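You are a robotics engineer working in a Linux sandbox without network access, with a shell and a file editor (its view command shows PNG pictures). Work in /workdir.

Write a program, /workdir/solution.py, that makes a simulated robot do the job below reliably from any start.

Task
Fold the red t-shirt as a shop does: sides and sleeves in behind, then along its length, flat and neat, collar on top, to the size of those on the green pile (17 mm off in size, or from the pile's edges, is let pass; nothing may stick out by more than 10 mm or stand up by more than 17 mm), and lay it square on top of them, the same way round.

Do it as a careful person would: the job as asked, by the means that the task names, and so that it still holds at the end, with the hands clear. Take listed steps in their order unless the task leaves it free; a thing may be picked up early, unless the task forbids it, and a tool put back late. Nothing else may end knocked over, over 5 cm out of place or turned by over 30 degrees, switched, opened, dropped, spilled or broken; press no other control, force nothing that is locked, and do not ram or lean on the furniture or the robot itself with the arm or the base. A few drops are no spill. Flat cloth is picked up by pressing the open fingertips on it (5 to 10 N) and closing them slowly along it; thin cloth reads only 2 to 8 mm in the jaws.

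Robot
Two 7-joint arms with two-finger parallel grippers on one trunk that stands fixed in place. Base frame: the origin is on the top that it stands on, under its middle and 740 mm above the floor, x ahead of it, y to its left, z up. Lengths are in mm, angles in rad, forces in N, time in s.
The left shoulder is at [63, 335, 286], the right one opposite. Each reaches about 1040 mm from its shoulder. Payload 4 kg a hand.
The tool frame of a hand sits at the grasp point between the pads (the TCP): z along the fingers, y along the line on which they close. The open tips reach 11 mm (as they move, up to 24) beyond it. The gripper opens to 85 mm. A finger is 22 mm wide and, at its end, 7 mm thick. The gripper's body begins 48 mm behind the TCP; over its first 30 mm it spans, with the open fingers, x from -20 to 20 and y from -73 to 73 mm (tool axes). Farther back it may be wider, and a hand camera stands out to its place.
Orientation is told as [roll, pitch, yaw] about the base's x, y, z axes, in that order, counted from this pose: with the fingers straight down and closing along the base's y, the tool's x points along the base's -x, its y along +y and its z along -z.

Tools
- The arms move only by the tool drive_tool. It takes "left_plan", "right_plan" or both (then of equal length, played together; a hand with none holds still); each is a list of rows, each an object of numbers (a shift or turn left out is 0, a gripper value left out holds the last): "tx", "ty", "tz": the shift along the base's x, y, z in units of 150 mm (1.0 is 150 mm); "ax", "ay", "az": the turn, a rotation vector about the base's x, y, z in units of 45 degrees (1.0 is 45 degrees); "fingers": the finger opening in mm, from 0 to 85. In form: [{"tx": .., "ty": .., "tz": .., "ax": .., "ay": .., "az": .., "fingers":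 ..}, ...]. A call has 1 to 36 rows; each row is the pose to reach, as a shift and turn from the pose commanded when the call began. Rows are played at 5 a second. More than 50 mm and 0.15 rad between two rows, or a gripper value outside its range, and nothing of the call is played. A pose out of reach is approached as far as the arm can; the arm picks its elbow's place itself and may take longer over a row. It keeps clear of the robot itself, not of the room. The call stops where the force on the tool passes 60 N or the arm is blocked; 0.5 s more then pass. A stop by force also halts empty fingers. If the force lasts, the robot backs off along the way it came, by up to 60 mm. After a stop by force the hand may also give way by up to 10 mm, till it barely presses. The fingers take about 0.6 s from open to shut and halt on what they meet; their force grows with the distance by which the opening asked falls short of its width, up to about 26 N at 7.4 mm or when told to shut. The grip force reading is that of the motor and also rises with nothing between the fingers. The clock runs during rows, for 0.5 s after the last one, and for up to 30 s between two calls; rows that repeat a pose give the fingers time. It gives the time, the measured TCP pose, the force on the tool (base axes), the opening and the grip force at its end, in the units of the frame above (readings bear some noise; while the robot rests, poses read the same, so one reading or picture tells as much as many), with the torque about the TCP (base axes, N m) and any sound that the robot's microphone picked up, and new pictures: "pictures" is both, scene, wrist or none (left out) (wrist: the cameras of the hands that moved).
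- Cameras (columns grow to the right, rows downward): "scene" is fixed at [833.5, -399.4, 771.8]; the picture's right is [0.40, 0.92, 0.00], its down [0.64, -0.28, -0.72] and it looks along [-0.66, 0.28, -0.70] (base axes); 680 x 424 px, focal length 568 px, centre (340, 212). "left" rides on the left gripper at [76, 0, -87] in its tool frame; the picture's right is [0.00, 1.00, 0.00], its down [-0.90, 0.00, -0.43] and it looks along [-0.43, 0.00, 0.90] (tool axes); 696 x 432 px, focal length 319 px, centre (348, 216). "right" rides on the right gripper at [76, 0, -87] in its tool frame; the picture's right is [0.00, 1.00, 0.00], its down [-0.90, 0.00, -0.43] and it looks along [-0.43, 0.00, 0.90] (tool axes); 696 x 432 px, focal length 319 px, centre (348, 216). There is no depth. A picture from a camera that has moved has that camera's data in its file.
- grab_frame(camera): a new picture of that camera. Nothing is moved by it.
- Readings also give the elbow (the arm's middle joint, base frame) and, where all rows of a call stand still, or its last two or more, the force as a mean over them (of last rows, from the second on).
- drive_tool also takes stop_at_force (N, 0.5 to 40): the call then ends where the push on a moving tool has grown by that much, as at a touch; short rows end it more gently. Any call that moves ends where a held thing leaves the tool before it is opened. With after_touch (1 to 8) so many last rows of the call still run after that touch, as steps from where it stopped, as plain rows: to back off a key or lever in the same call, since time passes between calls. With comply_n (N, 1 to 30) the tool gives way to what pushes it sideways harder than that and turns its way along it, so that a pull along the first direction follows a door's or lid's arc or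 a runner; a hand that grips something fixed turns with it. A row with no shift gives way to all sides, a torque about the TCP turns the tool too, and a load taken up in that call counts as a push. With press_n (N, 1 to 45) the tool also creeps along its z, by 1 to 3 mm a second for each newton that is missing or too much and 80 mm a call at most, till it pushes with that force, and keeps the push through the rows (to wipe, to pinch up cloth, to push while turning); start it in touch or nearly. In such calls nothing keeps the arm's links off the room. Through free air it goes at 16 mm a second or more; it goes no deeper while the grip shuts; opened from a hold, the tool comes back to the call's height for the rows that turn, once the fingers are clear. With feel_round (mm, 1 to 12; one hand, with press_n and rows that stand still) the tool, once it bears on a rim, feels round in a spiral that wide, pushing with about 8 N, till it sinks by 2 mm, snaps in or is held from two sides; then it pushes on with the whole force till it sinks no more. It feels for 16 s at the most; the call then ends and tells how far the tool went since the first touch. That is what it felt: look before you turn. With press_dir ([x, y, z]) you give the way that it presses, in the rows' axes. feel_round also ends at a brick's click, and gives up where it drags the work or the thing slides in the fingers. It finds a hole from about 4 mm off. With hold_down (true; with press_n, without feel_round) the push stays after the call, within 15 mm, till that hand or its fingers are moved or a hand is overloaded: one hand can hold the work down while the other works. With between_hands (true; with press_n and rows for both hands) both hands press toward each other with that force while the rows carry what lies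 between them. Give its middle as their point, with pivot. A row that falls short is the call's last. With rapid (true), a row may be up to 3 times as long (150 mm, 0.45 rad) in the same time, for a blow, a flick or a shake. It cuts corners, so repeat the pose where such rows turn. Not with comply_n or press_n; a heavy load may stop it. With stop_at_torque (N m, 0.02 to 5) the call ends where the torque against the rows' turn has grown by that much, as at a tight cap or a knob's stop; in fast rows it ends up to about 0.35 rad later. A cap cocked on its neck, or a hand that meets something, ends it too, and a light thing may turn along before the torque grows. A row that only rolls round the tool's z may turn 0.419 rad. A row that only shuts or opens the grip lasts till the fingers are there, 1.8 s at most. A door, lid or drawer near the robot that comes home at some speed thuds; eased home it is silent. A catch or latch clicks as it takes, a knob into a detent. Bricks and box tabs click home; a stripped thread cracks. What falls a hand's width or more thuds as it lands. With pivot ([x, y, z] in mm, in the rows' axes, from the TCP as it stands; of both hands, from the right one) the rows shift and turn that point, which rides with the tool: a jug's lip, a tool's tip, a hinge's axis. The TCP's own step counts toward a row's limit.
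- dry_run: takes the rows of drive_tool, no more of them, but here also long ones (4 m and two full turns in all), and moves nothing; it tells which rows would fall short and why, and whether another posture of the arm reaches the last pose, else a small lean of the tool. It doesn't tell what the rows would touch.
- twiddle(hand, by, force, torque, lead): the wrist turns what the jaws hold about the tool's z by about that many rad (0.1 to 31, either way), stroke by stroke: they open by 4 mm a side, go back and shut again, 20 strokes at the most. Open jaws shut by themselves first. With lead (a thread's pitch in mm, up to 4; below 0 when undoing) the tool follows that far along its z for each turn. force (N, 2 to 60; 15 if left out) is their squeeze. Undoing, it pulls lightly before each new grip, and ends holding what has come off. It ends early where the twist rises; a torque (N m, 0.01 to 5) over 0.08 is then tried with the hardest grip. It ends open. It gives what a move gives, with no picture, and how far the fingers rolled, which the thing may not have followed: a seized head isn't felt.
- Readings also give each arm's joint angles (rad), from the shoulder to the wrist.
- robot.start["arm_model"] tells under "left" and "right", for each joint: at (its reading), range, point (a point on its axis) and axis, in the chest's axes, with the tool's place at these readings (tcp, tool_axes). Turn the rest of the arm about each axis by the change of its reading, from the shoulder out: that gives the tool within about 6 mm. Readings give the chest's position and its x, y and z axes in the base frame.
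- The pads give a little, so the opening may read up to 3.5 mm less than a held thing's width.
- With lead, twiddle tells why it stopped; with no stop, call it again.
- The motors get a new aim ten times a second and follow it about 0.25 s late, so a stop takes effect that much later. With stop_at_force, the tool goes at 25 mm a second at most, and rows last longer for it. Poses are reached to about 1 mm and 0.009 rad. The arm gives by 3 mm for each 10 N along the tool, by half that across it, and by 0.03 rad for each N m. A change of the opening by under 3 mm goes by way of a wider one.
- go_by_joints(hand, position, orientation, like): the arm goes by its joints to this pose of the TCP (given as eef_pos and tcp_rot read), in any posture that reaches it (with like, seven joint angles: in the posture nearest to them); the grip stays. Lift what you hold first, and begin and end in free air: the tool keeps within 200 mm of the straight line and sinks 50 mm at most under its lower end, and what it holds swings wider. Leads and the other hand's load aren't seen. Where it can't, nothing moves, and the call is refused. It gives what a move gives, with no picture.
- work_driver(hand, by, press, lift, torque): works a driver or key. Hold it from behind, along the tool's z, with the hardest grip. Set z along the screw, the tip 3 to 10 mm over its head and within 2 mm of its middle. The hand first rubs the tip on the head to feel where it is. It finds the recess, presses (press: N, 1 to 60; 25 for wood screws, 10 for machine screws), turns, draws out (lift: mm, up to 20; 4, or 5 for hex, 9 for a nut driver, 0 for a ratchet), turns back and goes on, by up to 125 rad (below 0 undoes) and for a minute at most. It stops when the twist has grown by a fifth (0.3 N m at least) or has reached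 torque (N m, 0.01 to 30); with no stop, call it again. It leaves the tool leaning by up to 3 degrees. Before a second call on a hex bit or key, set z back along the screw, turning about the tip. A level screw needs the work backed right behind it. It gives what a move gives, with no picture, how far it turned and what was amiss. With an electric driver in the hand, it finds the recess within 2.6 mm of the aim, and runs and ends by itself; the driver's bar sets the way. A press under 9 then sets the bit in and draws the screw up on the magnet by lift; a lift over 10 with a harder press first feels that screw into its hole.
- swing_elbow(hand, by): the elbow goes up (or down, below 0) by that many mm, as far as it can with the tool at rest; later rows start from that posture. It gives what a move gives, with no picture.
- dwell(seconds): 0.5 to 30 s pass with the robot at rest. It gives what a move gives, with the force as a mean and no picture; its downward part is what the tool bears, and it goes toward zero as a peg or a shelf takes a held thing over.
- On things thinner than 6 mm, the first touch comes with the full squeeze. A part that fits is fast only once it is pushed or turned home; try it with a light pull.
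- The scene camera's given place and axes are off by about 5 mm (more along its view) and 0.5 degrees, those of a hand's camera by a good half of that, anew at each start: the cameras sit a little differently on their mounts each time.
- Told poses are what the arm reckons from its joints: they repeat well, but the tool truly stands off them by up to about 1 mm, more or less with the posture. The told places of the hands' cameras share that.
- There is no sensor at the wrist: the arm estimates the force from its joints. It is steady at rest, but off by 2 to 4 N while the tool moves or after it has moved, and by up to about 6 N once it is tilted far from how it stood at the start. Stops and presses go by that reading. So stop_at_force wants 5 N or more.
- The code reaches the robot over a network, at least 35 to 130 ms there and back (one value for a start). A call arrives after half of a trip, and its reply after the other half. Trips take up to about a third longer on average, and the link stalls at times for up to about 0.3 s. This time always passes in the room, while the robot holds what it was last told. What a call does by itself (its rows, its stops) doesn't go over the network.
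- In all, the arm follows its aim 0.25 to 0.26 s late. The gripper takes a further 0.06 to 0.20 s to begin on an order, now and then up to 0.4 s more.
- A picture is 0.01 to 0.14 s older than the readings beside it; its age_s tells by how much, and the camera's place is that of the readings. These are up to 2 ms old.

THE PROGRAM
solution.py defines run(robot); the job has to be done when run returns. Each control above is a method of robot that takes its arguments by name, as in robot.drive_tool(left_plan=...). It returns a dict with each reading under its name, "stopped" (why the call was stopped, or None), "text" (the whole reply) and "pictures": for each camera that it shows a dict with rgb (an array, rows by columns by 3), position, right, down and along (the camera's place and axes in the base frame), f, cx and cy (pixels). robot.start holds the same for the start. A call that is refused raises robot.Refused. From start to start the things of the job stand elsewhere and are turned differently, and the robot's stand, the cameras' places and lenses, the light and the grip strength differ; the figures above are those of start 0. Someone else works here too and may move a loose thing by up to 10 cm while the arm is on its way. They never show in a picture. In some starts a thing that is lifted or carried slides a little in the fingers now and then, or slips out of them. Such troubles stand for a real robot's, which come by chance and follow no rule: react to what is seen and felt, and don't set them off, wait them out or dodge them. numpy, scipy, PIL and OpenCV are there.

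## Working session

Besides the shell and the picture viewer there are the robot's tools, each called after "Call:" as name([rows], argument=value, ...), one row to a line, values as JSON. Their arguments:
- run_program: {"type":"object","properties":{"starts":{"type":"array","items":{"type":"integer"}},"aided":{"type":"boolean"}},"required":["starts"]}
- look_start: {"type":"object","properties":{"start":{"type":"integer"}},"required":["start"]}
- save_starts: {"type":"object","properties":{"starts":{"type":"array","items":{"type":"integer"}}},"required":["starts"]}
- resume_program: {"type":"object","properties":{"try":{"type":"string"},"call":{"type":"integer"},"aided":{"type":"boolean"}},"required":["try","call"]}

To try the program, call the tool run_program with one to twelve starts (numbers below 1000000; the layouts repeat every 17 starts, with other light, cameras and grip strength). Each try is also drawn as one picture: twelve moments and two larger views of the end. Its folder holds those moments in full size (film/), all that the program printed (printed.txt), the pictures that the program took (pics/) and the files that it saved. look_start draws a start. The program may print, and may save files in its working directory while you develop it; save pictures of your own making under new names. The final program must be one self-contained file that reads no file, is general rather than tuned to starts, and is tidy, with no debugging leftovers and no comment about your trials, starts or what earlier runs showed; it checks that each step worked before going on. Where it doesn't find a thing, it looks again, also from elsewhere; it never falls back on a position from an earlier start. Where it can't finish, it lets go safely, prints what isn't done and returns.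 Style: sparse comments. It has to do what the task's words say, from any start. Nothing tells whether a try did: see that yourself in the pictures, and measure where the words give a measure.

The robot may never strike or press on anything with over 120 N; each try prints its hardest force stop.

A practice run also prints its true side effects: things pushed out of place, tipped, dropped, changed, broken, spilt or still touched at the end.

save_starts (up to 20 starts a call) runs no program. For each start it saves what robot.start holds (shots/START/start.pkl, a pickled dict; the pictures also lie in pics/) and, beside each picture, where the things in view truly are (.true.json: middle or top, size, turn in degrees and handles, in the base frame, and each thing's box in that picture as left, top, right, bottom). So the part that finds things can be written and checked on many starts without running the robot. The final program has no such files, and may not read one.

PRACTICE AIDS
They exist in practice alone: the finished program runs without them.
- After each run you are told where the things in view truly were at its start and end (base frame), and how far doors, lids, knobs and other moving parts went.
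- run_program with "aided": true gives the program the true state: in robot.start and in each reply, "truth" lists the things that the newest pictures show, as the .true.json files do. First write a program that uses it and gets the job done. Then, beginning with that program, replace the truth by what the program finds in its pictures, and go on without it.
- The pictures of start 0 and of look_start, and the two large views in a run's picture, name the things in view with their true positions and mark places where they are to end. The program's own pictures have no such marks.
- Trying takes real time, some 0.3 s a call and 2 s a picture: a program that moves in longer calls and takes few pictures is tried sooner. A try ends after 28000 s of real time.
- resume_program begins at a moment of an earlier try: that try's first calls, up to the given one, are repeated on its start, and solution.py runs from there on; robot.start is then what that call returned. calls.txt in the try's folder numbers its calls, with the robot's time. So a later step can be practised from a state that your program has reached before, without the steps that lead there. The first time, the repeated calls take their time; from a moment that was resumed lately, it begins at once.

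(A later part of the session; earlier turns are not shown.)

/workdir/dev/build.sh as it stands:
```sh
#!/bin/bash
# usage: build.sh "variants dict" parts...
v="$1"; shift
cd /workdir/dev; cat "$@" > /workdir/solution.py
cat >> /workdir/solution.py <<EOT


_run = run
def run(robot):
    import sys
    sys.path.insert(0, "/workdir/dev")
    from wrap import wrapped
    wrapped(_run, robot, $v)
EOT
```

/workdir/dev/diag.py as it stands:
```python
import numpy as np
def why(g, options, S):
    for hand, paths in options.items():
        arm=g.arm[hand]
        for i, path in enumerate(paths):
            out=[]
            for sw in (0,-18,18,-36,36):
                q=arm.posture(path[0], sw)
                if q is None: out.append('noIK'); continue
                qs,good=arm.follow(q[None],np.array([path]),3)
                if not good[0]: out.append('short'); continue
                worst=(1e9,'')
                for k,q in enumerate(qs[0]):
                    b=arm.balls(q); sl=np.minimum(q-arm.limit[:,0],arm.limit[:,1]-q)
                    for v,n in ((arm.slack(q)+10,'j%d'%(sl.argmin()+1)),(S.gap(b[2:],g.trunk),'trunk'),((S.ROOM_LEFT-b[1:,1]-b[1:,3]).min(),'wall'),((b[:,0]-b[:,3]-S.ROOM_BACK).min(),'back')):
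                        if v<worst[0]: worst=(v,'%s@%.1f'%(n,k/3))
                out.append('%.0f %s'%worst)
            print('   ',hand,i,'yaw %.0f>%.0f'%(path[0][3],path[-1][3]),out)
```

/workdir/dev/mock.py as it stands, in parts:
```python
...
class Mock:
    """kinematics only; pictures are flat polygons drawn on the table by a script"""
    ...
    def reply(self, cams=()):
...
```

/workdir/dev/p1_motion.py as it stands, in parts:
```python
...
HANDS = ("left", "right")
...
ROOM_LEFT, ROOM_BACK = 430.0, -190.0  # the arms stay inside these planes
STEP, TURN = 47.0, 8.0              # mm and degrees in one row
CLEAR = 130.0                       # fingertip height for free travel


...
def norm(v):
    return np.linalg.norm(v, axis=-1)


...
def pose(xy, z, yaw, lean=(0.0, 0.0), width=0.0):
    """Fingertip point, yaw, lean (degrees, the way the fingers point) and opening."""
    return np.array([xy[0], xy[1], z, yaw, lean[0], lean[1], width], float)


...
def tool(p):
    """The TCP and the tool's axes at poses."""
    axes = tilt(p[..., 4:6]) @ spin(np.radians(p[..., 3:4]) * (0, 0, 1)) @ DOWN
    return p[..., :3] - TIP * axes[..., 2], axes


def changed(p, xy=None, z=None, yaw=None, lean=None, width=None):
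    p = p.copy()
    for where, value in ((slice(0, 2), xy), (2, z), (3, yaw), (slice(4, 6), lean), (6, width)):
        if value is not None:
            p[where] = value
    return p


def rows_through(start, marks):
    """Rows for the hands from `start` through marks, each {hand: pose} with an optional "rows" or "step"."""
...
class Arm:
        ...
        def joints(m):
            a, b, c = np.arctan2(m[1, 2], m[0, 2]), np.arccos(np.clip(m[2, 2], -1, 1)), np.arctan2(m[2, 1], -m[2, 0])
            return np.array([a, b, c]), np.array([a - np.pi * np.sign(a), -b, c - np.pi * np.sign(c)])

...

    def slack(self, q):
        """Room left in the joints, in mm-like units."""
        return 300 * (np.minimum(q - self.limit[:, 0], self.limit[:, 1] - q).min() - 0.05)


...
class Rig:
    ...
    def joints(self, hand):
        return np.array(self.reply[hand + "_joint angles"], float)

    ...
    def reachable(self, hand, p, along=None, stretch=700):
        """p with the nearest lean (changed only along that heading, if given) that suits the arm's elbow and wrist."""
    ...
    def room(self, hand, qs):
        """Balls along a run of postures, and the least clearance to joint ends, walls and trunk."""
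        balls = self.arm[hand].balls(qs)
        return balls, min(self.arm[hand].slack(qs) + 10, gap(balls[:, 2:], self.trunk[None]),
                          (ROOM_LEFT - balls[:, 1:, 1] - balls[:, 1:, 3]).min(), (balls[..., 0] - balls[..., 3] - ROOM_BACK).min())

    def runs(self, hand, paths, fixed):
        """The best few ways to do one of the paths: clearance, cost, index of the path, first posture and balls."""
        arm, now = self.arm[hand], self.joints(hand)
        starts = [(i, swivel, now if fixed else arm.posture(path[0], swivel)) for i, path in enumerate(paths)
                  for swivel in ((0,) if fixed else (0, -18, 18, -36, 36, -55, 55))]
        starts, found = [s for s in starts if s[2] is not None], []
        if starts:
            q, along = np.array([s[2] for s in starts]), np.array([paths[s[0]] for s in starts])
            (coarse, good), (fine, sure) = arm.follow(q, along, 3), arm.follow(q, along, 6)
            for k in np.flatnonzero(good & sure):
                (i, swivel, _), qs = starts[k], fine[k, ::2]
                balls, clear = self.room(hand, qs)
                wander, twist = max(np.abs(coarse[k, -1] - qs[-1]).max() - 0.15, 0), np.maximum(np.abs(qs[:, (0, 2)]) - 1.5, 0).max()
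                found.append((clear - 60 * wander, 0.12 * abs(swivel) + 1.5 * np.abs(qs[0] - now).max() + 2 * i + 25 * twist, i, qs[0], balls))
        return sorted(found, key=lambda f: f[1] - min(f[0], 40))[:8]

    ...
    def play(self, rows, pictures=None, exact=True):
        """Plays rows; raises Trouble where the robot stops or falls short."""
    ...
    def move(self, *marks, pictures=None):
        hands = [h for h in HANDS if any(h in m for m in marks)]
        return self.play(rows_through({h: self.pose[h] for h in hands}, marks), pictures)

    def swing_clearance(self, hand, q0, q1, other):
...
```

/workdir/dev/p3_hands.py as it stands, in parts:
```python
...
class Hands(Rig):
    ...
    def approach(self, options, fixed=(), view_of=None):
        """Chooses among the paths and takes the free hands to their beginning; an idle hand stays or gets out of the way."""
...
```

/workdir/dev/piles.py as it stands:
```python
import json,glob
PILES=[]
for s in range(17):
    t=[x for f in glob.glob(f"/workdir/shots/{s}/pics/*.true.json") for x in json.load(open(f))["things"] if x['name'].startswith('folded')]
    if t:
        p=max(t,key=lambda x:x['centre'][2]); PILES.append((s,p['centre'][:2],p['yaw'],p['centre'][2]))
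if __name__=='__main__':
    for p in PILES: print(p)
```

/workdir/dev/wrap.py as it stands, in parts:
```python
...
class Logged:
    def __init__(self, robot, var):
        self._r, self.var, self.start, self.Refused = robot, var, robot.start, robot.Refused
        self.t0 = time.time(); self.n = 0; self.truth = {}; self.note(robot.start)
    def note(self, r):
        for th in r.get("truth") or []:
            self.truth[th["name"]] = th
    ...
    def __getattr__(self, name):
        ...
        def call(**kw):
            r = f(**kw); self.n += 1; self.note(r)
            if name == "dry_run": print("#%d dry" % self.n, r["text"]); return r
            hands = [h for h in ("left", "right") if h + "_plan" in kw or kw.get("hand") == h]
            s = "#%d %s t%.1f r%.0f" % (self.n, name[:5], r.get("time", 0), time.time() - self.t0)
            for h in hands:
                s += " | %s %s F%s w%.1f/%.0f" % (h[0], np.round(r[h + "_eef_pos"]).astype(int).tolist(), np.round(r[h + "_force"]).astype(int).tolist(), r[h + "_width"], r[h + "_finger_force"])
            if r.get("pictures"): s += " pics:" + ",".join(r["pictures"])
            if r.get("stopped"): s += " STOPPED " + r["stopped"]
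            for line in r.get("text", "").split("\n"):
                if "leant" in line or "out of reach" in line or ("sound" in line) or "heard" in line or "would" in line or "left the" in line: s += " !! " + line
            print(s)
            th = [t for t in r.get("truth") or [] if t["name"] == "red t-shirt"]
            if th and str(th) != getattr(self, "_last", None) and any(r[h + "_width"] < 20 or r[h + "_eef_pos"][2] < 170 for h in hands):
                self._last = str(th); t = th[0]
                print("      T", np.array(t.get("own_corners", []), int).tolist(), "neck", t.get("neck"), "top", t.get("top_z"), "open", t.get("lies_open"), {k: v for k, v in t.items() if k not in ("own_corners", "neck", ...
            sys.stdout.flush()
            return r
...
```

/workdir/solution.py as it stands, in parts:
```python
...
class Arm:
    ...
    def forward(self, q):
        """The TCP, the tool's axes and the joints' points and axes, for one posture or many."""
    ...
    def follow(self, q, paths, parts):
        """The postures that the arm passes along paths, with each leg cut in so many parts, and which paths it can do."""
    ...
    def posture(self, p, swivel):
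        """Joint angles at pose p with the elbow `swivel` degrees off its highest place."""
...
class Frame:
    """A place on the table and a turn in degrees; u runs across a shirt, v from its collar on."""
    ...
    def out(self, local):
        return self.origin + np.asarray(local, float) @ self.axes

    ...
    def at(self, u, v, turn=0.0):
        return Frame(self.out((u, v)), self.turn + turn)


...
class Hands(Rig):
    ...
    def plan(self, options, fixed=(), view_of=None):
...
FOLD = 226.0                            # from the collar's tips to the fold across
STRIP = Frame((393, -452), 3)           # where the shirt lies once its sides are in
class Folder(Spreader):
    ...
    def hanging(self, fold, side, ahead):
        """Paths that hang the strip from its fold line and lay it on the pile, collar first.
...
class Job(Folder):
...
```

```bash
cd /workdir/dev; cat > t15.py <<'E'
from mock import *
import solution as S, diag
from solution import *
np.set_printoptions(precision=2,suppress=True,linewidth=200)
g=S.Job(Mock(6)); g.var=dict(u=36,apart=22)
g.pile=Frame((377.6,180.2),245.8).at(0,-114.5)
o=g.hanging(Frame((398.7,-451.7),3.1).at(0,FOLD),0,20)
cl,p,goals=g.plan(o); print(cl)
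a=g.arm['left']; qs,good=a.follow(goals['left'][1][None],np.array([p['left']]),6)
for k,q in enumerate(qs[0][::3]):
    t,_,P,_=a.forward(q); print(k/2,t.round(),q,'elbow',P[3].round(),'wrist',P[5].round())
E
python t15.py
```

```text
11.867258008214883
0.0 [ 342. -228.  152.] [ 1.28  0.81 -0.    1.21  0.43  1.07 -1.53] elbow [152.  39. 575.] wrist [ 226. -235.  439.]
0.5 [ 341. -228.   89.] [ 1.29  0.89  0.02  1.27  0.45  0.94 -1.6 ] elbow [155.  17. 551.] wrist [ 226. -234.  376.]
1.0 [ 341. -228.   25.] [ 1.3   0.98  0.04  1.3   0.47  0.82 -1.65] elbow [158.  -7. 518.] wrist [ 226. -234.  312.]
1.5 [ 342. -228.   26.] [ 1.3   0.98  0.04  1.3   0.47  0.82 -1.65] elbow [158.  -7. 519.] wrist [ 226. -235.  313.]
2.0 [ 342. -228.   27.] [ 1.3   0.98  0.04  1.3   0.47  0.83 -1.65] elbow [158.  -6. 519.] wrist [ 226. -235.  314.]
2.5 [ 342. -228.   55.] [ 1.3   0.94  0.03  1.29  0.46  0.87 -1.63] elbow [157.   4. 534.] wrist [ 226. -235.  342.]
3.0 [ 342. -228.   82.] [ 1.29  0.9   0.02  1.27  0.45  0.93 -1.6 ] elbow [155.  15. 547.] wrist [ 226. -235.  369.]
3.5 [ 341. -228.  137.] [ 1.28  0.83  0.    1.23  0.43  1.04 -1.55] elbow [153.  34. 570.] wrist [ 226. -234.  424.]
4.0 [ 341. -228.  192.] [ 1.28  0.77 -0.01  1.15  0.42  1.16 -1.5 ] elbow [150.  51. 587.] wrist [ 226. -234.  479.]
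4.5 [ 341. -228.  256.] [ 1.27  0.73 -0.02  1.03  0.4   1.32 -1.43] elbow [147.  65. 600.] wrist [ 226. -234.  543.]
5.0 [ 341. -228.  319.] [ 1.27  0.71 -0.02  0.86  0.39  1.49 -1.36] elbow [145.  70. 605.] wrist [ 226. -234.  606.]
5.5 [ 341. -174.  320.] [ 1.17  0.53 -0.09  1.17  0.37  1.31 -1.17] elbow [148. 137. 649.] wrist [ 238. -161.  611.]
6.0 [ 340. -120.  320.] [ 1.03  0.38 -0.16  1.41  0.32  1.17 -0.92] elbow [143. 201. 677.] wrist [250. -88. 614.]
6.5 [339. -67. 320.] [ 0.86  0.26 -0.22  1.56  0.2   1.09 -0.58] elbow [133. 254. 693.] wrist [270. -19. 618.]
7.0 [337. -14. 320.] [ 0.67  0.15 -0.25  1.69  0.03  1.04 -0.15] elbow [113. 296. 702.] wrist [291.  50. 619.]
7.5 [334.  37. 320.] [ 0.5   0.09 -0.22  1.75 -0.14  1.1   0.3 ] elbow [ 96. 317. 705.] wrist [318. 110. 621.]
8.0 [330.  87. 320.] [ 0.36  0.06 -0.16  1.79 -0.26  1.2   0.74] elbow [ 86. 326. 706.] wrist [344. 169. 618.]
8.5 [323. 134. 320.] [ 0.25  0.07 -0.1   1.79 -0.31  1.34  1.1 ] elbow [ 90. 328. 705.] wrist [370. 216. 615.]
9.0 [316. 181. 320.] [ 0.15  0.1  -0.05  1.78 -0.31  1.47  1.45] elbow [103. 329. 704.] wrist [395. 263. 607.]
9.5 [304. 224. 319.] [ 0.08  0.14 -0.02  1.76 -0.27  1.59  1.74] elbow [120. 331. 702.] wrist [415. 296. 599.]
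10.0 [292. 267. 318.] [ 0.    0.19  0.    1.75 -0.2   1.69  2.02] elbow [140. 335. 699.] wrist [433. 329. 587.]
10.5 [292. 268. 300.] [ 0.    0.21  0.    1.79 -0.2   1.63  2.03] elbow [146. 335. 697.] wrist [433. 329. 569.]
11.0 [292. 268. 283.] [ 0.    0.22  0.    1.82 -0.2   1.58  2.04] elbow [154. 335. 696.] wrist [433. 329. 552.]
11.5 [310. 260. 264.] [ 0.02  0.28 -0.    1.81 -0.21  1.53  2.03] elbow [178. 333. 690.] wrist [450. 321. 533.]
12.0 [327. 252. 246.] [ 0.03  0.34 -0.01  1.79 -0.22  1.49  2.02] elbow [202. 331. 682.] wrist [468. 313. 515.]
12.5 [354. 240. 213.] [ 0.05  0.44 -0.01  1.75 -0.23  1.42  2.01] elbow [241. 326. 665.] wrist [495. 301. 482.]
13.0 [382. 227. 181.] [ 0.07  0.55 -0.02  1.7  -0.24  1.37  2.01] elbow [278. 319. 645.] wrist [522. 289. 449.]
13.5 [411. 214. 147.] [ 0.1   0.65 -0.02  1.62 -0.25  1.33  2.  ] elbow [316. 311. 619.] wrist [552. 275. 415.]
14.0 [441. 201. 113.] [ 0.12  0.76 -0.02  1.53 -0.25  1.31  1.98] elbow [350. 302. 590.] wrist [582. 262. 381.]
14.5 [457. 194. 101.] [ 0.12  0.81 -0.02  1.47 -0.26  1.32  1.97] elbow [364. 297. 575.] wrist [598. 255. 370.]
15.0 [473. 186.  89.] [ 0.13  0.86 -0.02  1.41 -0.26  1.33  1.96] elbow [377. 293. 560.] wrist [614. 248. 358.]
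15.5 [480. 183.  86.] [ 0.14  0.88 -0.02  1.38 -0.26  1.34  1.96] elbow [382. 291. 554.] wrist [621. 245. 355.]
16.0 [487. 180.  83.] [ 0.14  0.9  -0.02  1.35 -0.26  1.35  1.95] elbow [386. 289. 548.] wrist [627. 242. 352.]
```

```bash
cd /workdir/dev; python - <<'E'
s=open('wrap.py').read()
s=s.replace("""            r = f(**kw); self.n += 1; self.note(r)
""","""            r = f(**kw); self.n += 1; self.note(r)
            if name != "dry_run":
                J = lambda x: {h: x[h + "_joint angles"] for h in ("left", "right")}
                if "runs" in os.getcwd():
                    with open("joints.jsonl", "a") as o: o.write(json.dumps(dict(n=self.n, name=name, kw=kw, q0=J(self.last), q1=J(r), stopped=r.get("stopped")), default=float) + "\\n")
                self.last = r
""").replace("self.t0 = time.time();","self.last = robot.start; self.t0 = time.time();")
open('wrap.py','w').write(s)
E
cat > p9_joints.py <<'E'


def run(robot):
    job = Job(robot)
    job.var = robot.var
    np.set_printoptions(precision=2)
    job.pile = Frame((377.6, 180.2), 245.8).at(0, -114.5)
    for side, ahead, n in ((0, 20, 1), (16, 28, 3)):
        paths = job.approach(job.hanging(Frame((398.7, -451.7), 3.1).at(0, FOLD), side, ahead))
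        rows = rows_through({h: job.pose[h] for h in HANDS}, [{**{h: changed(paths[h][k], width=85) for h in HANDS}, "step": 40} for k in range(5, 12)])
        arm = job.arm["left"]
        for k in range(0, len(rows["left"]), n):
            q0 = job.joints("left")
            part = {h: r[k:k + n] for h, r in rows.items()}
            if k == 6:
                t0, f0 = tool(job.pose["left"]); t, f = tool(part["left"][-1])
                r = robot._r.dry_run(left_plan=[dict(tx=0.1, ty=0.1)])
                print({k: v for k, v in r.items() if k not in ("pictures", "truth")})
            job.play(part)
            qs, _ = arm.follow(q0[None], np.array([part["left"]]), 3)
            print("real", job.joints("left"), "model", qs[0, -1], job.reply["left_elbow"])
            if job.reply["left_elbow"][1] > 350:
                break
        job.move({"left": changed(job.pose["left"], xy=job.pose["left"][:2] + (0, -60)), "right": changed(job.pose["right"], xy=job.pose["right"][:2] + (60, -200))})
E
./build.sh "{'all':dict(u=36,apart=22)}" $(cat parts) p9_joints.py
```

```text
(no output)
```

Call:
resume_program(try="022_start6", call=62, aided=true)

```text
start 6: the program ran to its end; ended at 310 s after 37 calls; force stops 0; side effects: none; picture: runs/028_start6/film.png
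truly, at the start (base frame, mm): red t-shirt middle [349.0, -46.0, 26.0], its own corners (two of the hem, then the upper outer ends) [[330.0, -45.0, 1.0], [380.0, -90.0, 1.0], [412.0, -117.0, 5.0], [264.0, 4.0, 1.0]], the middle of its top edge [384.0, -155.0, 1.0], 24% lying open; folded t-shirt middle [375.0, 181.0, 31.0], turned 66.0 degrees; folded t-shirt middle [366.0, 176.0, 10.0], turned 63.0 degrees; battery cover middle [197.0, -550.0, 16.0], turned 180.0 degrees
truly, at the end (base frame, mm): red t-shirt middle [386.0, -246.0, 8.0], its own corners (two of the hem, then the upper outer ends) [[400.0, -21.0, 2.0], [335.0, -17.0, 2.0], [437.0, -355.0, 7.0], [353.0, -358.0, 1.0]], the middle of its top edge [393.0, -442.0, 2.0], 52% lying open; folded t-shirt middle [375.0, 181.0, 31.0], turned 66.0 degrees; folded t-shirt middle [366.0, 176.0, 10.0], turned 63.0 degrees
```

```bash
cd /workdir/runs; grep -vE "^#|^ +T" 028_start6/log.txt | cut -c1-600; grep STOP 028_start6/log.txt
```

```text
approach clear 12 {'left': array([ 1.28,  0.81, -0.  ,  1.21,  0.43,  1.07, -1.53]), 'right': array([-0.07,  0.69, -0.49,  1.57,  0.19,  1.33, -0.4 ])}
real [ 1.29  0.78  0.02  1.16  0.4   1.14 -1.49] model [ 1.29  0.78  0.02  1.16  0.4   1.14 -1.49] [146.0, 48.1, 586.1]
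real [ 1.29  0.75  0.02  1.11  0.39  1.22 -1.46] model [ 1.29  0.75  0.01  1.1   0.39  1.22 -1.46] [144.0, 55.9, 594.1]
real [ 1.29  0.73  0.01  1.04  0.38  1.3  -1.42] model [ 1.29  0.73  0.01  1.04  0.38  1.3  -1.42] [143.1, 63.1, 599.9]
real [ 1.29  0.71  0.01  0.95  0.37  1.39 -1.39] model [ 1.29  0.71  0.01  0.95  0.37  1.39 -1.39] [142.0, 67.0, 604.0]
real [ 1.29  0.71  0.01  0.86  0.36  1.48 -1.35] model [ 1.29  0.71  0.01  0.86  0.37  1.49 -1.35] [141.1, 68.0, 605.1]
real [ 1.23  0.61 -0.06  1.03  0.38  1.39 -1.27] model [ 1.24  0.61 -0.02  1.03  0.36  1.39 -1.26] [146.8, 104.9, 630.9]
{'stopped': None, 'text': 'every row is in reach', 'every row is in reach': ''}
real [ 1.17  0.53 -0.09  1.16  0.37  1.32 -1.17] model [ 1.17  0.53 -0.09  1.17  0.37  1.31 -1.17] [146.8, 136.0, 649.1]
real [ 1.11  0.45 -0.13  1.29  0.35  1.23 -1.05] model [ 1.1   0.45 -0.13  1.29  0.35  1.24 -1.05] [145.9, 169.1, 664.9]
real [ 1.03  0.38 -0.16  1.4   0.32  1.17 -0.92] model [ 1.03  0.38 -0.16  1.4   0.32  1.17 -0.92] [142.9, 201.0, 677.1]
real [ 0.95  0.31 -0.19  1.49  0.26  1.12 -0.76] model [ 0.95  0.32 -0.19  1.49  0.26  1.13 -0.75] [139.2, 230.1, 687.1]
real [ 0.85  0.26 -0.22  1.56  0.19  1.09 -0.56] model [ 0.86  0.26 -0.22  1.56  0.19  1.09 -0.57] [132.9, 253.7, 692.9]
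real [ 0.71  0.21 -0.3   1.62  0.14  1.07 -0.39] model [ 0.76  0.2  -0.24  1.63  0.12  1.06 -0.37] [127.9, 278.8, 697.8]
real [ 0.51  0.16 -0.43  1.69  0.08  1.04 -0.2 ] model [ 0.61  0.16 -0.31  1.68  0.05  1.05 -0.16] [121.0, 303.1, 700.9]
real [ 0.33  0.14 -0.53  1.72  0.    1.07  0.02] model [ 0.41  0.13 -0.44  1.72 -0.02  1.07  0.04] [115.0, 318.0, 703.0]
real [ 0.13  0.12 -0.65  1.74 -0.07  1.09  0.23] model [ 0.23  0.11 -0.52  1.74 -0.09  1.1   0.25] [108.0, 330.0, 703.9]
real [-0.07  0.11 -0.76  1.76 -0.13  1.13  0.45] model [ 0.03  0.1  -0.63  1.76 -0.15  1.14  0.46] [101.9, 340.0, 704.9]
real [-0.27  0.11 -0.86  1.78 -0.18  1.18  0.65] model [-0.16  0.1  -0.74  1.78 -0.2   1.19  0.67] [99.1, 348.9, 704.1]
real [-0.34  0.11 -0.84  1.78 -0.21  1.24  0.84] model [-0.34  0.12 -0.85  1.78 -0.2   1.25  0.83] [97.0, 351.0, 705.0]
approach clear 10 {'left': array([ 1.28,  0.81, -0.  ,  1.21,  0.43,  1.07, -1.53]), 'right': array([-0.07,  0.69, -0.49,  1.57,  0.19,  1.33, -0.4 ])}
real [ 1.27  0.73 -0.03  1.03  0.41  1.31 -1.44] model [ 1.27  0.73 -0.03  1.03  0.41  1.31 -1.44] [148.0, 63.9, 600.0]
real [ 1.22  0.62 -0.07  1.    0.37  1.42 -1.26] model [ 1.21  0.63 -0.07  1.    0.37  1.42 -1.26] [151.1, 101.9, 628.0]
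{'stopped': None, 'text': 'every row is in reach', 'every row is in reach': ''}
real [ 0.99  0.42 -0.18  1.31  0.26  1.26 -0.85] model [ 0.98  0.42 -0.19  1.31  0.26  1.26 -0.85] [159.1, 191.1, 670.1]
real [ 0.72  0.3  -0.28  1.47  0.08  1.25 -0.33] model [ 0.72  0.31 -0.27  1.47  0.09  1.26 -0.33] [157.2, 253.0, 688.0]
real [ 0.48  0.24 -0.31  1.55 -0.05  1.34  0.2 ] model [ 0.48  0.25 -0.31  1.54 -0.05  1.35  0.2 ] [151.0, 289.1, 695.0]
real [ 0.29  0.24 -0.32  1.58 -0.11  1.49  0.69] model [ 0.29  0.24 -0.32  1.58 -0.11  1.49  0.69] [153.9, 308.0, 694.9]
real [ 0.14  0.25 -0.32  1.61 -0.09  1.61  1.13] model [ 0.15  0.25 -0.32  1.61 -0.08  1.62  1.12] [160.9, 321.1, 694.1]
real [ 0.03  0.24 -0.33  1.66 -0.01  1.7   1.52] model [ 0.03  0.25 -0.33  1.66 -0.01  1.7   1.52] [159.9, 333.1, 694.9]
real [-0.01  0.28 -0.34  1.76  0.03  1.61  1.64] model [-0.    0.28 -0.33  1.75  0.03  1.62  1.65] [174.0, 336.0, 691.0]
```

```bash
cd /workdir/dev; python - <<'E'
def sub(f,a,b):
    s=open(f).read(); assert a in s,(f,a); open(f,'w').write(s.replace(a,b))
sub('p1_motion.py','''                balls, clear = self.room(hand, qs)
                wander,''','''                balls, clear = self.room(hand, qs)
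                if hand == "left":      # with its upper arm upright the arm may swing its elbow, here into the wall
                    clear = min(clear, 250 * (np.abs(fine[k, :, 1]).min() - 0.21))
                wander,''')
E
./build.sh "{}" $(cat parts); cat > t14.py <<'E'
from mock import *
import solution as S, diag
from solution import *
from piles import PILES
np.set_printoptions(precision=0,suppress=True,linewidth=200)
g=S.Job(Mock(9))
import sys
for u,ap in eval(sys.argv[1]):
    g.var=dict(u=u,apart=ap); out=[]
    for s,c,yaw,_ in PILES:
        g.pile=Frame(c,yaw+180).at(0,-114.5); best=(-1e9,)
        for side in (8,16,0,24,32):
            for ahead in (28,20):
                o=g.hanging(STRIP.at(0,FOLD), side, ahead); cl,p,_=g.plan(o)
                if cl>best[0]: best=(cl,side,ahead)
                if cl>8: break
            if best[0]>8: break
        out.append('%s%d:%.0f/%d/%d'%(c,yaw,*best))
    print(u,ap,' '.join(out))
E
timeout 550 python t14.py "[(32,24)]"; python t11.py | cut -c1-12 | tr '\n' ' '; python t7.py 2>&1 | head -22 | cut -c1-200
```

```text
32 24 [302.0, 251.0]65:-41/8/28 [326.0, 261.0]100:-39/32/28 [326.0, 131.0]91:-0/32/28 [328.0, 141.0]73:-2/32/28 [375.0, 181.0]66:7/24/28 [268.0, 183.0]74:-37/32/28 [303.0, 195.0]104:-37/32/28 [324.0, 226.0]85:-33/32/28 [322.0, 205.0]110:-31/32/28 [301.0, 268.0]117:-50/24/20 [273.0, 222.0]90:-49/0/20 [377.0, 149.0]85:8/24/28 [308.0, 216.0]121:-44/32/28 [329.0, 129.0]83:2/32/28 [345.0, 271.0]85:-30/32/28
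  clear 44 {   clear 51 {   clear 35 {   clear 52 {   clear 47 {   clear 37 {   clear 51 {   clear 51 {   clear 42 {   clear 41 {   clear 49 {   clear 38 {   clear 38 {   clear 41 {   clear 45 {   clear 50 {   clear 51 {   clear 51 {   clear 54 {   clear 53 {   clear 53 {   clear 51 {   clear 53 { by_shoulders
choices [14.]
  clear 14
by_hem
choices [-31.  -4.]
  clear -4
    left 0 yaw 102>105 ['67 j6@9.0', '52 j6@10.0', '66 j6@9.0', '30 j6@10.0', '48 trunk@10.0']
    left 1 yaw -78>-75 ['19 j7@14.0', '-35 j7@14.0', '66 j6@9.0', '-64 j7@14.0', '48 trunk@10.0']
    left 2 yaw 282>285 ['19 j7@14.0', '-35 j7@14.0', '66 j6@9.0', '-64 j7@14.0', '48 trunk@10.0']
    right 0 yaw 102>105 ['-4 trunk@11.3', '-53 j6@14.0', '-313 j7@14.0', '-19 back@10.0', '-257 j7@14.0']
    right 1 yaw -78>-75 ['-4 trunk@11.3', '-54 j6@14.0', '-70 j6@14.0', '-114 j7@14.0', '-129 j6@14.0']
    right 2 yaw 282>285 ['-4 trunk@11.3', '-54 j6@14.0', '-70 j6@14.0', '-114 j7@14.0', '-129 j6@14.0']
by_shoulders
choices [12.]
  clear 12
by_hem
choices [ -4. -31.]
  clear -4
    left 0 yaw 102>105 ['67 j6@9.0', '52 j6@10.0', '66 j6@9.0', '30 j6@10.0', '48 trunk@10.0']
    left 1 yaw -78>-75 ['19 j7@14.0', '-35 j7@14.0', '66 j6@9.0', '-64 j7@14.0', '48 trunk@10.0']
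    left 2 yaw 282>285 ['19 j7@14.0', '-35 j7@14.0', '66 j6@9.0', '-64 j7@14.0', '48 trunk@10.0']
    right 0 yaw 102>105 ['-4 trunk@11.3', '-53 j6@14.0', '-313 j7@14.0', '-19 back@10.0', '-257 j7@14.0']
```

```bash
cd /workdir/dev; python - <<'E'
def sub(f,a,b):
    s=open(f).read(); assert a in s,(f,a); open(f,'w').write(s.replace(a,b))
sub('p1_motion.py','''                if hand == "left":      # with its upper arm upright the arm may swing its elbow, here into the wall
                    clear = min(clear, 250 * (np.abs(fine[k, :, 1]).min() - 0.21))
''','''                if hand == "left":
                    clear = min(clear, arm.inward(fine[k]))
''')
sub('p1_motion.py','''    def slack(self, q):''','''    def inward(self, q):
        """With its upper arm upright the arm swings its elbow on to the side that it is on: the margin for that being the right."""
        points = self.forward(q)[2] - self.shoulder
        elbow, wrist = points[:, 3, :2], points[:, 5, :2]
        right = (elbow[:, 0] * wrist[:, 1] - elbow[:, 1] * wrist[:, 0]) / norm(wrist)
        return np.maximum(right - 8, 250 * (np.abs(q[:, 1]) - 0.21)).min()

    def slack(self, q):''')
sub('p1_motion.py','(0, -18, 18, -36, 36, -55, 55))]','(0, -10, 10, -20, 20, -36, 36, -55, 55))]')
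sub('diag.py',"((arm.slack(q)+10,","((arm.inward(q[None]) if hand=='left' else 99,'inw'),(arm.slack(q)+10,")
sub('diag.py',"(0,-18,18,-36,36)","(0,-10,10,-20,20,-36,36)")
E
./build.sh "{}" $(cat parts); timeout 550 python t14.py "[(32,24)]"; cat > t15.py <<'E'
from mock import *
import solution as S, diag
from solution import *
np.set_printoptions(precision=2,suppress=True,linewidth=200)
g=S.Job(Mock(6)); g.var=dict(u=32,apart=24)
for c,yaw in (((302,251),65),((273,222),90),((301,268),117)):
    g.pile=Frame(c,yaw+180).at(0,-114.5)
    o=g.hanging(STRIP.at(0,FOLD),16,28); print(c); diag.why(g,{h:v[:2] for h,v in o.items()},S)
E
python t15.py | cut -c1-200
```

```text
32 24 [302.0, 251.0]65:-12/8/28 [326.0, 261.0]100:-11/32/28 [326.0, 131.0]91:1/32/28 [328.0, 141.0]73:0/24/28 [375.0, 181.0]66:7/24/28 [268.0, 183.0]74:-13/32/28 [303.0, 195.0]104:-13/32/28 [324.0, 226.0]85:-12/8/28 [322.0, 205.0]110:-13/24/28 [301.0, 268.0]117:-15/32/28 [273.0, 222.0]90:-14/32/28 [377.0, 149.0]85:8/24/28 [308.0, 216.0]121:-12/32/28 [329.0, 129.0]83:2/32/28 [345.0, 271.0]85:-11/32/28
(302, 251)
    left 0 yaw 183>65 ['-22 inw@8.0', '-28 inw@9.3', '-13 inw@7.3', '-106 wall@12.7', '-13 trunk@0.3', '-244 wall@11.0', '-62 trunk@0.0']
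    left 1 yaw 3>-115 ['-608 j7@10.0', '-601 j7@10.0', '-620 j7@14.0', '-534 j7@10.0', '-662 j7@14.3', '-244 wall@11.0', '-714 j7@14.3']
    right 0 yaw 183>65 ['55 trunk@11.0', '55 j6@6.0', '55 trunk@11.0', '38 j6@6.0', '55 trunk@11.0', '-51 trunk@12.7', '55 trunk@11.0']
    right 1 yaw 3>-115 ['4 j7@1.0', '-694 j7@10.0', '53 j7@4.3', '-674 j7@10.0', '55 trunk@11.0', '-656 j7@10.0', '55 trunk@11.0']
(273, 222)
    left 0 yaw 183>90 ['-25 inw@7.7', '-28 inw@8.0', '-26 inw@10.3', '-93 wall@15.7', '-30 inw@11.0', '-246 wall@12.0', '-62 trunk@0.0']
    left 1 yaw 3>-90 ['-530 j7@16.0', '-490 j7@11.0', '-582 j7@16.0', '-529 j7@10.0', '-627 j7@16.0', '-246 wall@12.0', '-686 j7@15.0']
    right 0 yaw 183>90 ['58 j6@6.7', '39 j6@7.0', '69 j6@5.3', '16 j6@7.0', '67 j6@5.0', '-26 j6@7.0', '56 j6@5.0']
    right 1 yaw 3>-90 ['4 j7@1.0', '-583 j7@10.0', '53 j7@4.3', '-566 j7@10.0', '67 j6@5.0', '-537 j7@10.0', '56 j6@5.0']
(301, 268)
    left 0 yaw 183>117 ['-58 wall@16.0', '-58 wall@16.0', '-58 wall@16.0', '-104 wall@16.0', '-58 wall@16.0', '-329 wall@15.0', '-184 wall@16.0']
    left 1 yaw 3>-63 ['-555 j7@16.0', '-495 j7@16.0', '-605 j7@16.0', '-438 j7@11.0', '-649 j7@16.0', '-329 wall@15.0', '-344 j7@12.0']
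    right 0 yaw 183>117 ['59 j6@8.0', '38 j6@8.0', '66 j6@5.7', '14 j6@8.0', '66 j6@5.3', '-32 j6@8.0', '56 j6@5.0']
    right 1 yaw 3>-63 ['4 j7@1.0', '-528 j7@10.0', '53 j7@4.3', '-506 j7@10.0', '66 j6@5.3', '-491 j7@16.0', '56 j6@5.0']
```

```bash
cd /workdir/dev; cat > t15.py <<'E'
from mock import *
import solution as S, diag
from solution import *
from piles import PILES
np.set_printoptions(precision=0,suppress=True,linewidth=200)
g=S.Job(Mock(6)); g.var=dict(u=32,apart=24); a=g.arm['left']
def lat(q):
    P=a.forward(q)[2]-a.shoulder; e,w=P[...,3,:2],P[...,5,:2]; return (e[...,0]*w[...,1]-e[...,1]*w[...,0])/norm(w)
for s,c,yaw,_ in PILES:
    g.pile=Frame(c,yaw+180).at(0,-114.5); out=[]
    for side,ahead in ((0,20),(8,28),(16,28),(24,28),(32,28)):
        p=g.hanging(STRIP.at(0,FOLD),side,ahead)['left'][0]; best=(-1e9,0)
        for sw in (20,28,36,45,55):
            q=a.posture(p[6],sw); qs,good=a.follow(q[None],np.array([p[6:]]),6)
            c_=min(g.room('left',qs[0])[1],a.inward(qs[0])) if good[0] else -999
            if c_>best[0]: best=(c_,sw)
        out.append('%.0f@%d'%best)
    q=a.posture(p[0],10); qs,_=a.follow(q[None],np.array([p[:8]]),1)
    print(c,yaw,out,'lat',lat(qs[0])[[0,5,6,7]],'room %.0f'%g.room('left',qs[0])[1])
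E
python t15.py
```

```text
[302.0, 251.0] 65.0 ['-104@55', '7@36', '2@45', '-15@20', '-18@20'] lat [30. 19.  0. -7.] room 22
[326.0, 261.0] 100.0 ['-97@55', '-45@20', '-30@20', '-14@20', '5@36'] lat [30. 19.  2. -6.] room 22
[326.0, 131.0] 91.0 ['-54@20', '5@36', '14@36', '16@28', '22@28'] lat [ 30.  19.   1. -11.] room 22
[328.0, 141.0] 73.0 ['-13@45', '25@28', '22@28', '19@28', '20@28'] lat [ 30.  19.   0. -11.] room 22
[375.0, 181.0] 66.0 ['2@36', '34@28', '42@28', '35@28', '30@28'] lat [ 30.  19.  -0. -10.] room 22
[268.0, 183.0] 74.0 ['-57@55', '-27@55', '-31@20', '-23@20', '-14@20'] lat [ 30.  19.   0. -10.] room 22
[303.0, 195.0] 104.0 ['-70@55', '-60@20', '-33@20', '-21@20', '3@36'] lat [30. 19.  2. -8.] room 22
[324.0, 226.0] 85.0 ['-95@55', '-9@28', '1@36', '2@36', '11@36'] lat [30. 19.  1. -8.] room 22
[322.0, 205.0] 110.0 ['-80@55', '-56@20', '-33@28', '-14@20', '15@36'] lat [30. 19.  3. -7.] room 22
[301.0, 268.0] 117.0 ['-135@45', '-118@55', '-178@20', '-33@20', '-25@20'] lat [30. 19.  4. -5.] room 22
[273.0, 222.0] 90.0 ['-60@55', '-81@20', '-41@20', '-30@28', '-25@20'] lat [30. 19.  1. -8.] room 22
[377.0, 149.0] 85.0 ['-13@20', '28@28', '37@28', '34@28', '34@28'] lat [ 30.  19.   1. -10.] room 22
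[308.0, 216.0] 121.0 ['-90@45', '-107@55', '-61@20', '-33@20', '-5@36'] lat [30. 19.  4. -6.] room 22
[329.0, 129.0] 83.0 ['-33@20', '17@28', '17@28', '19@28', '22@28'] lat [ 30.  19.   1. -11.] room 22
[345.0, 271.0] 85.0 ['-118@55', '-16@28', '23@36', '21@36', '20@36'] lat [30. 19.  1. -6.] room 22
```

```bash
cd /workdir/dev; cat > t15.py <<'E'
from mock import *
import solution as S, diag
from solution import *
from piles import PILES
np.set_printoptions(precision=0,suppress=True,linewidth=200)
g=S.Job(Mock(6)); g.var=dict(u=32,apart=24); a=g.arm['left']; print(a.upper,a.fore,a.hand)
for s,c,yaw,_ in PILES:
    g.pile=Frame(c,yaw+180).at(0,-114.5); out=[]
    for side,ahead in ((8,36),(20,36),(8,44),(20,44),(32,44),(8,52),(20,52),(32,52)):
        p=g.hanging(STRIP.at(0,FOLD),side,ahead)['left'][0]; best=(-1e9,0,0,0)
        for sw in (0,10,16):
            q=a.posture(p[0],sw); qs,good=a.follow(q[None],np.array([p]),4)
            r=g.room('left',qs[0])[1]; c_=min(r,a.inward(qs[0])) if good[0] else -999
            if c_>best[0]: best=(c_,r,np.abs(qs[0,:,1]).argmin()/4,np.abs(qs[0,:,1]).min())
        out.append('%.0f/%.0f@%.0f:%.2f'%best)
    print(c,yaw,' '.join(out))
E
python t15.py
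```

```text
420.802567909221 314.3289034013811 309.5003749442061
[302.0, 251.0] 65.0 -4/0@8:0.11 -3/0@10:0.13 -3/0@8:0.17 14/14@10:0.27 13/23@10:0.26 6/21@8:0.23 14/21@10:0.27 19/21@10:0.28
[326.0, 261.0] 100.0 -45/-45@8:0.03 -3/0@10:0.11 -45/-45@8:0.10 -2/0@8:0.19 13/21@10:0.26 -45/-45@8:0.16 9/18@8:0.24 12/21@10:0.26
[326.0, 131.0] 91.0 -6/0@9:0.15 5/27@10:0.23 9/10@8:0.25 21/21@10:0.31 34/34@10:0.42 18/21@8:0.28 21/21@8:0.37 29/29@10:0.43
[328.0, 141.0] 73.0 2/20@8:0.22 18/28@10:0.28 13/21@8:0.26 26/26@10:0.36 36/36@10:0.37 21/21@8:0.32 21/21@10:0.33 33/33@10:0.38
[375.0, 181.0] 66.0 4/10@8:0.23 21/21@8:0.31 14/21@8:0.26 21/21@7:0.34 29/29@10:0.39 21/21@7:0.31 21/21@10:0.34 28/28@10:0.40
[268.0, 183.0] 74.0 -6/0@10:0.09 -9/0@10:0.08 -3/16@8:0.20 5/23@10:0.23 16/33@10:0.27 10/21@8:0.25 18/18@10:0.31 25/25@10:0.32
[303.0, 195.0] 104.0 -12/0@10:0.00 -7/0@10:0.06 -5/0@9:0.10 -4/0@10:0.17 16/17@10:0.27 -5/0@8:0.17 13/21@8:0.26 21/21@10:0.35
[324.0, 226.0] 85.0 -5/0@8:0.10 -3/0@10:0.15 -4/0@8:0.17 11/21@8:0.25 19/19@10:0.30 4/21@8:0.23 15/21@10:0.27 16/21@10:0.27
[322.0, 205.0] 110.0 -18/-18@9:0.00 -4/0@10:0.08 -18/-18@8:0.09 -3/0@10:0.18 13/21@10:0.26 -19/-19@8:0.15 9/21@8:0.25 21/21@8:0.34
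[301.0, 268.0] 117.0 -97/-97@11:0.00 -38/-38@10:0.00 -97/-97@8:0.00 -38/-38@9:0.10 -1/0@10:0.18 -103/-103@8:0.08 -51/-51@8:0.17 3/3@8:0.25
[273.0, 222.0] 90.0 -12/0@10:0.01 -11/0@10:0.02 -5/0@8:0.10 -4/0@10:0.14 0/22@10:0.21 -4/0@8:0.18 13/21@10:0.26 16/21@10:0.27
[377.0, 149.0] 85.0 3/13@8:0.22 22/22@8:0.32 12/21@8:0.26 21/21@8:0.34 32/32@10:0.41 21/21@8:0.31 21/21@7:0.38 21/21@10:0.37
[308.0, 216.0] 121.0 -54/-54@8:0.01 -13/0@10:0.00 -54/-54@9:0.01 -4/0@10:0.11 -1/0@10:0.20 -61/-61@8:0.09 -12/-12@8:0.18 17/21@8:0.28
[329.0, 129.0] 83.0 -2/21@8:0.20 14/28@10:0.27 11/11@8:0.27 23/23@8:0.37 39/39@10:0.39 21/21@8:0.31 21/21@10:0.37 28/28@10:0.41
[345.0, 271.0] 85.0 -10/-10@8:0.09 -2/0@8:0.17 -7/-7@8:0.15 6/21@8:0.23 16/21@10:0.28 -7/-7@8:0.21 16/21@10:0.27 18/21@10:0.28
```

```bash
cd /workdir/dev; python - <<'E'
def sub(f,a,b):
    s=open(f).read(); assert a in s,(f,a); open(f,'w').write(s.replace(a,b))
sub('p1_motion.py','''                if hand == "left":
                    clear = min(clear, arm.inward(fine[k]))
''','')
s=open('p1_motion.py').read(); a=s.index('    def inward'); b=s.index('    def slack'); open('p1_motion.py','w').write(s[:a]+s[b:])
sub('diag.py',"((arm.inward(q[None]) if hand=='left' else 99,'inw'),(arm.slack(q)+10,","((arm.slack(q)+10,")
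sub('p1_motion.py','''        return self.play(rows_through({h: self.pose[h] for h in hands}, marks), pictures)
''','''        return self.play(self.paced(rows_through({h: self.pose[h] for h in hands}, marks)), pictures)

    def paced(self, rows):
        """Splits the rows in which a joint would run so fast that the arm swings its elbow to help it."""
        paths = {h: np.array([self.pose[h]] + rows[h]) for h in rows}
        steps = np.max([np.abs(np.diff(self.arm[h].follow(self.joints(h)[None], p[None], 1)[0][0], axis=0)).max(1) for h, p in paths.items()], 0)
        parts = np.clip(np.ceil(steps / JOINT_STEP), 1, 3).astype(int)
        return {h: [a + (b - a) * (k + 1) / n for a, b, n in zip(p, p[1:], parts) for k in range(n)] for h, p in paths.items()}
''')
sub('p1_motion.py','''STEP, TURN = 47.0, 8.0              # mm and degrees in one row
''','''STEP, TURN = 47.0, 8.0              # mm and degrees in one row
JOINT_STEP = 0.165                  # rad in one row
''')
E
cat > p9_joints.py <<'E'


def run(robot):
    job = Job(robot)
    job.var = robot.var
    np.set_printoptions(precision=2)
    for c, yaw, side, ahead in (((377.6, 180.2), 66, 0, 20), ((268, 183), 74, 16, 28), ((303, 195), 104, 16, 28), ((289, 258), 60, 16, 28)):
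        job.pile = Frame(c, yaw + 180).at(0, -114.5)
        paths = job.approach(job.hanging(Frame((398.7, -451.7), 3.1).at(0, FOLD), side, ahead))
        rows = job.paced(rows_through({h: job.pose[h] for h in HANDS}, [{**{h: changed(paths[h][k], width=85) for h in HANDS}, "step": 40} for k in range(5, 14)]))
        arm = job.arm["left"]
        qs = arm.follow(job.joints("left")[None], np.array([rows["left"]]), 2)[0][0, ::2]
        for k in list(range(0, len(rows["left"]), 4)):
            part = {h: r[k:k + 4] for h, r in rows.items()}
            job.play(part)
            q = qs[k + len(part["left"]) - 1]
            if k > 10:
                print("real", job.joints("left")[:3], "model", q[:3], job.reply["left_elbow"], arm.forward(q)[2][3].round())
            if job.reply["left_elbow"][1] > 362:
                break
        job.move({"left": changed(job.pose["left"], xy=job.pose["left"][:2] + (30, -40)), "right": job.reachable("right", changed(job.pose["right"], xy=job.pose["right"][:2] + (60, -200)))})
E
./build.sh "{'all':dict(u=32,apart=24,least=-30)}" $(cat parts) p9_joints.py
```

```text
(no output)
```

Call:
resume_program(try="022_start6", call=62, aided=true)

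```text
start 6: the program ran to its end; ended at 398 s after 60 calls; force stops 0; side effects: none; picture: runs/029_start6/film.png
truly, at the start (base frame, mm): red t-shirt middle [349.0, -46.0, 26.0], its own corners (two of the hem, then the upper outer ends) [[330.0, -45.0, 1.0], [380.0, -90.0, 1.0], [412.0, -117.0, 5.0], [264.0, 4.0, 1.0]], the middle of its top edge [384.0, -155.0, 1.0], 24% lying open; folded t-shirt middle [375.0, 181.0, 31.0], turned 66.0 degrees; folded t-shirt middle [366.0, 176.0, 10.0], turned 63.0 degrees; battery cover middle [197.0, -550.0, 16.0], turned 180.0 degrees
truly, at the end (base frame, mm): red t-shirt middle [386.0, -246.0, 8.0], its own corners (two of the hem, then the upper outer ends) [[400.0, -21.0, 2.0], [335.0, -17.0, 2.0], [437.0, -355.0, 7.0], [353.0, -358.0, 1.0]], the middle of its top edge [393.0, -442.0, 2.0], 52% lying open; folded t-shirt middle [375.0, 181.0, 31.0], turned 66.0 degrees; folded t-shirt middle [366.0, 176.0, 10.0], turned 63.0 degrees
```

```bash
cd /workdir/runs; grep -vE "^#|^ +T" 029_start6/log.txt | cut -c1-130; grep -E 'STOP|!!' 029_start6/log.txt
```

```text
approach clear 13 {'left': array([ 1.29,  0.81, -0.  ,  1.22,  0.47,  1.06, -1.57]), 'right': array([-0.09,  0.72, -0.53,  1.55,  
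real [ 0.78  0.19 -0.22] model [ 0.8   0.19 -0.2 ] [119.0, 279.9, 699.9] [118. 279. 699.]
real [ 0.59  0.1  -0.22] model [ 0.62  0.1  -0.19] [98.0, 311.1, 704.0] [ 98. 310. 704.]
real [ 0.44  0.06 -0.16] model [ 0.48  0.06 -0.13] [83.2, 324.9, 706.0] [ 84. 324. 706.]
real [ 0.32  0.05 -0.09] model [ 0.36  0.05 -0.06] [81.1, 329.3, 706.0] [ 82. 328. 706.]
real [ 0.22  0.08 -0.03] model [0.26 0.08 0.01] [91.9, 328.0, 705.0] [ 93. 327. 705.]
real [0.13 0.12 0.01] model [0.17 0.12 0.05] [109.8, 328.8, 704.0] [111. 327. 703.]
real [0.05 0.17 0.03] model [0.09 0.17 0.08] [131.0, 332.0, 700.9] [131. 329. 700.]
real [0.02 0.3  0.02] model [0.06 0.29 0.08] [182.8, 333.0, 687.9] [181. 328. 689.]
real [0.09 0.56 0.02] model [0.11 0.55 0.06] [281.8, 315.9, 643.2] [281. 311. 643.]
approach clear 10 {'left': array([ 1.29,  0.81, -0.  ,  1.22,  0.47,  1.06, -1.57]), 'right': array([-0.09,  0.72, -0.53,  1.55,  
real [ 0.66  0.21 -0.25] model [ 0.66  0.22 -0.26] [132.8, 280.1, 697.2] [134. 280. 697.]
real [ 0.53  0.16 -0.25] model [ 0.53  0.16 -0.26] [119.9, 302.1, 701.0] [120. 302. 701.]
real [ 0.4   0.11 -0.23] model [ 0.39  0.11 -0.23] [102.0, 317.8, 704.2] [103. 318. 704.]
real [ 0.25  0.03 -0.17] model [ 0.25  0.04 -0.17] [74.1, 332.0, 706.0] [ 75. 332. 706.]
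real [ 0.18 -0.02 -0.11] model [ 0.18 -0.02 -0.12] [52.9, 337.1, 707.0] [ 53. 337. 706.]
real [ 0.2   0.23 -0.12] model [ 0.2   0.23 -0.12] [153.9, 316.9, 696.0] [152. 317. 696.]
real [ 0.21  0.38 -0.12] model [ 0.21  0.38 -0.11] [214.0, 302.9, 677.1] [213. 303. 677.]
approach clear 10 {'left': array([ 1.29,  0.81, -0.  ,  1.22,  0.47,  1.06, -1.57]), 'right': array([-0.09,  0.72, -0.53,  1.55,  
real [ 0.65  0.19 -0.24] model [ 0.65  0.19 -0.25] [125.0, 287.8, 699.0] [125. 288. 699.]
real [ 0.49  0.11 -0.22] model [ 0.48  0.11 -0.23] [101.1, 315.1, 703.9] [101. 315. 704.]
real [ 0.37  0.04 -0.16] model [ 0.36  0.04 -0.17] [75.1, 330.0, 706.0] [ 76. 330. 706.]
real [ 0.25 -0.04 -0.07] model [ 0.25 -0.03 -0.07] [47.0, 339.0, 705.9] [ 48. 339. 706.]
real [ 0.2  -0.02  0.  ] model [ 0.19 -0.03 -0.  ] [51.1, 337.1, 705.9] [ 49. 338. 706.]
real [0.13 0.27 0.05] model [0.13 0.26 0.05] [170.2, 321.1, 692.0] [169. 321. 692.]
real [0.12 0.34 0.05] model [0.12 0.34 0.05] [202.2, 319.0, 681.9] [200. 319. 682.]
approach clear 9 {'left': array([ 1.29,  0.81, -0.  ,  1.22,  0.47,  1.06, -1.57]), 'right': array([-0.09,  0.72, -0.53,  1.55,  0
real [ 0.67  0.2  -0.23] model [ 0.66  0.2  -0.24] [126.2, 285.0, 699.2] [127. 285. 699.]
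real [ 0.52  0.14 -0.22] model [ 0.51  0.14 -0.22] [110.9, 307.1, 703.0] [113. 307. 702.]
real [ 0.39  0.11 -0.18] model [ 0.38  0.11 -0.19] [102.1, 319.0, 704.1] [102. 319. 704.]
real [ 0.27  0.08 -0.13] model [ 0.27  0.08 -0.14] [92.9, 327.0, 705.1] [ 93. 327. 705.]
real [ 0.18  0.07 -0.09] model [ 0.19  0.07 -0.09] [89.1, 329.8, 705.9] [ 90. 330. 705.]
real [ 0.11  0.03 -0.04] model [ 0.11  0.03 -0.04] [72.1, 333.8, 705.9] [ 74. 334. 706.]
real [ 0.06  0.06 -0.01] model [ 0.06  0.05 -0.01] [84.9, 333.9, 706.0] [ 83. 334. 706.]
real [ 0.13  0.34 -0.05] model [ 0.13  0.33 -0.04] [198.0, 318.1, 683.0] [197. 318. 683.]
real [ 0.14  0.41 -0.06] model [ 0.15  0.41 -0.05] [227.0, 312.0, 672.1] [225. 311. 672.]
```

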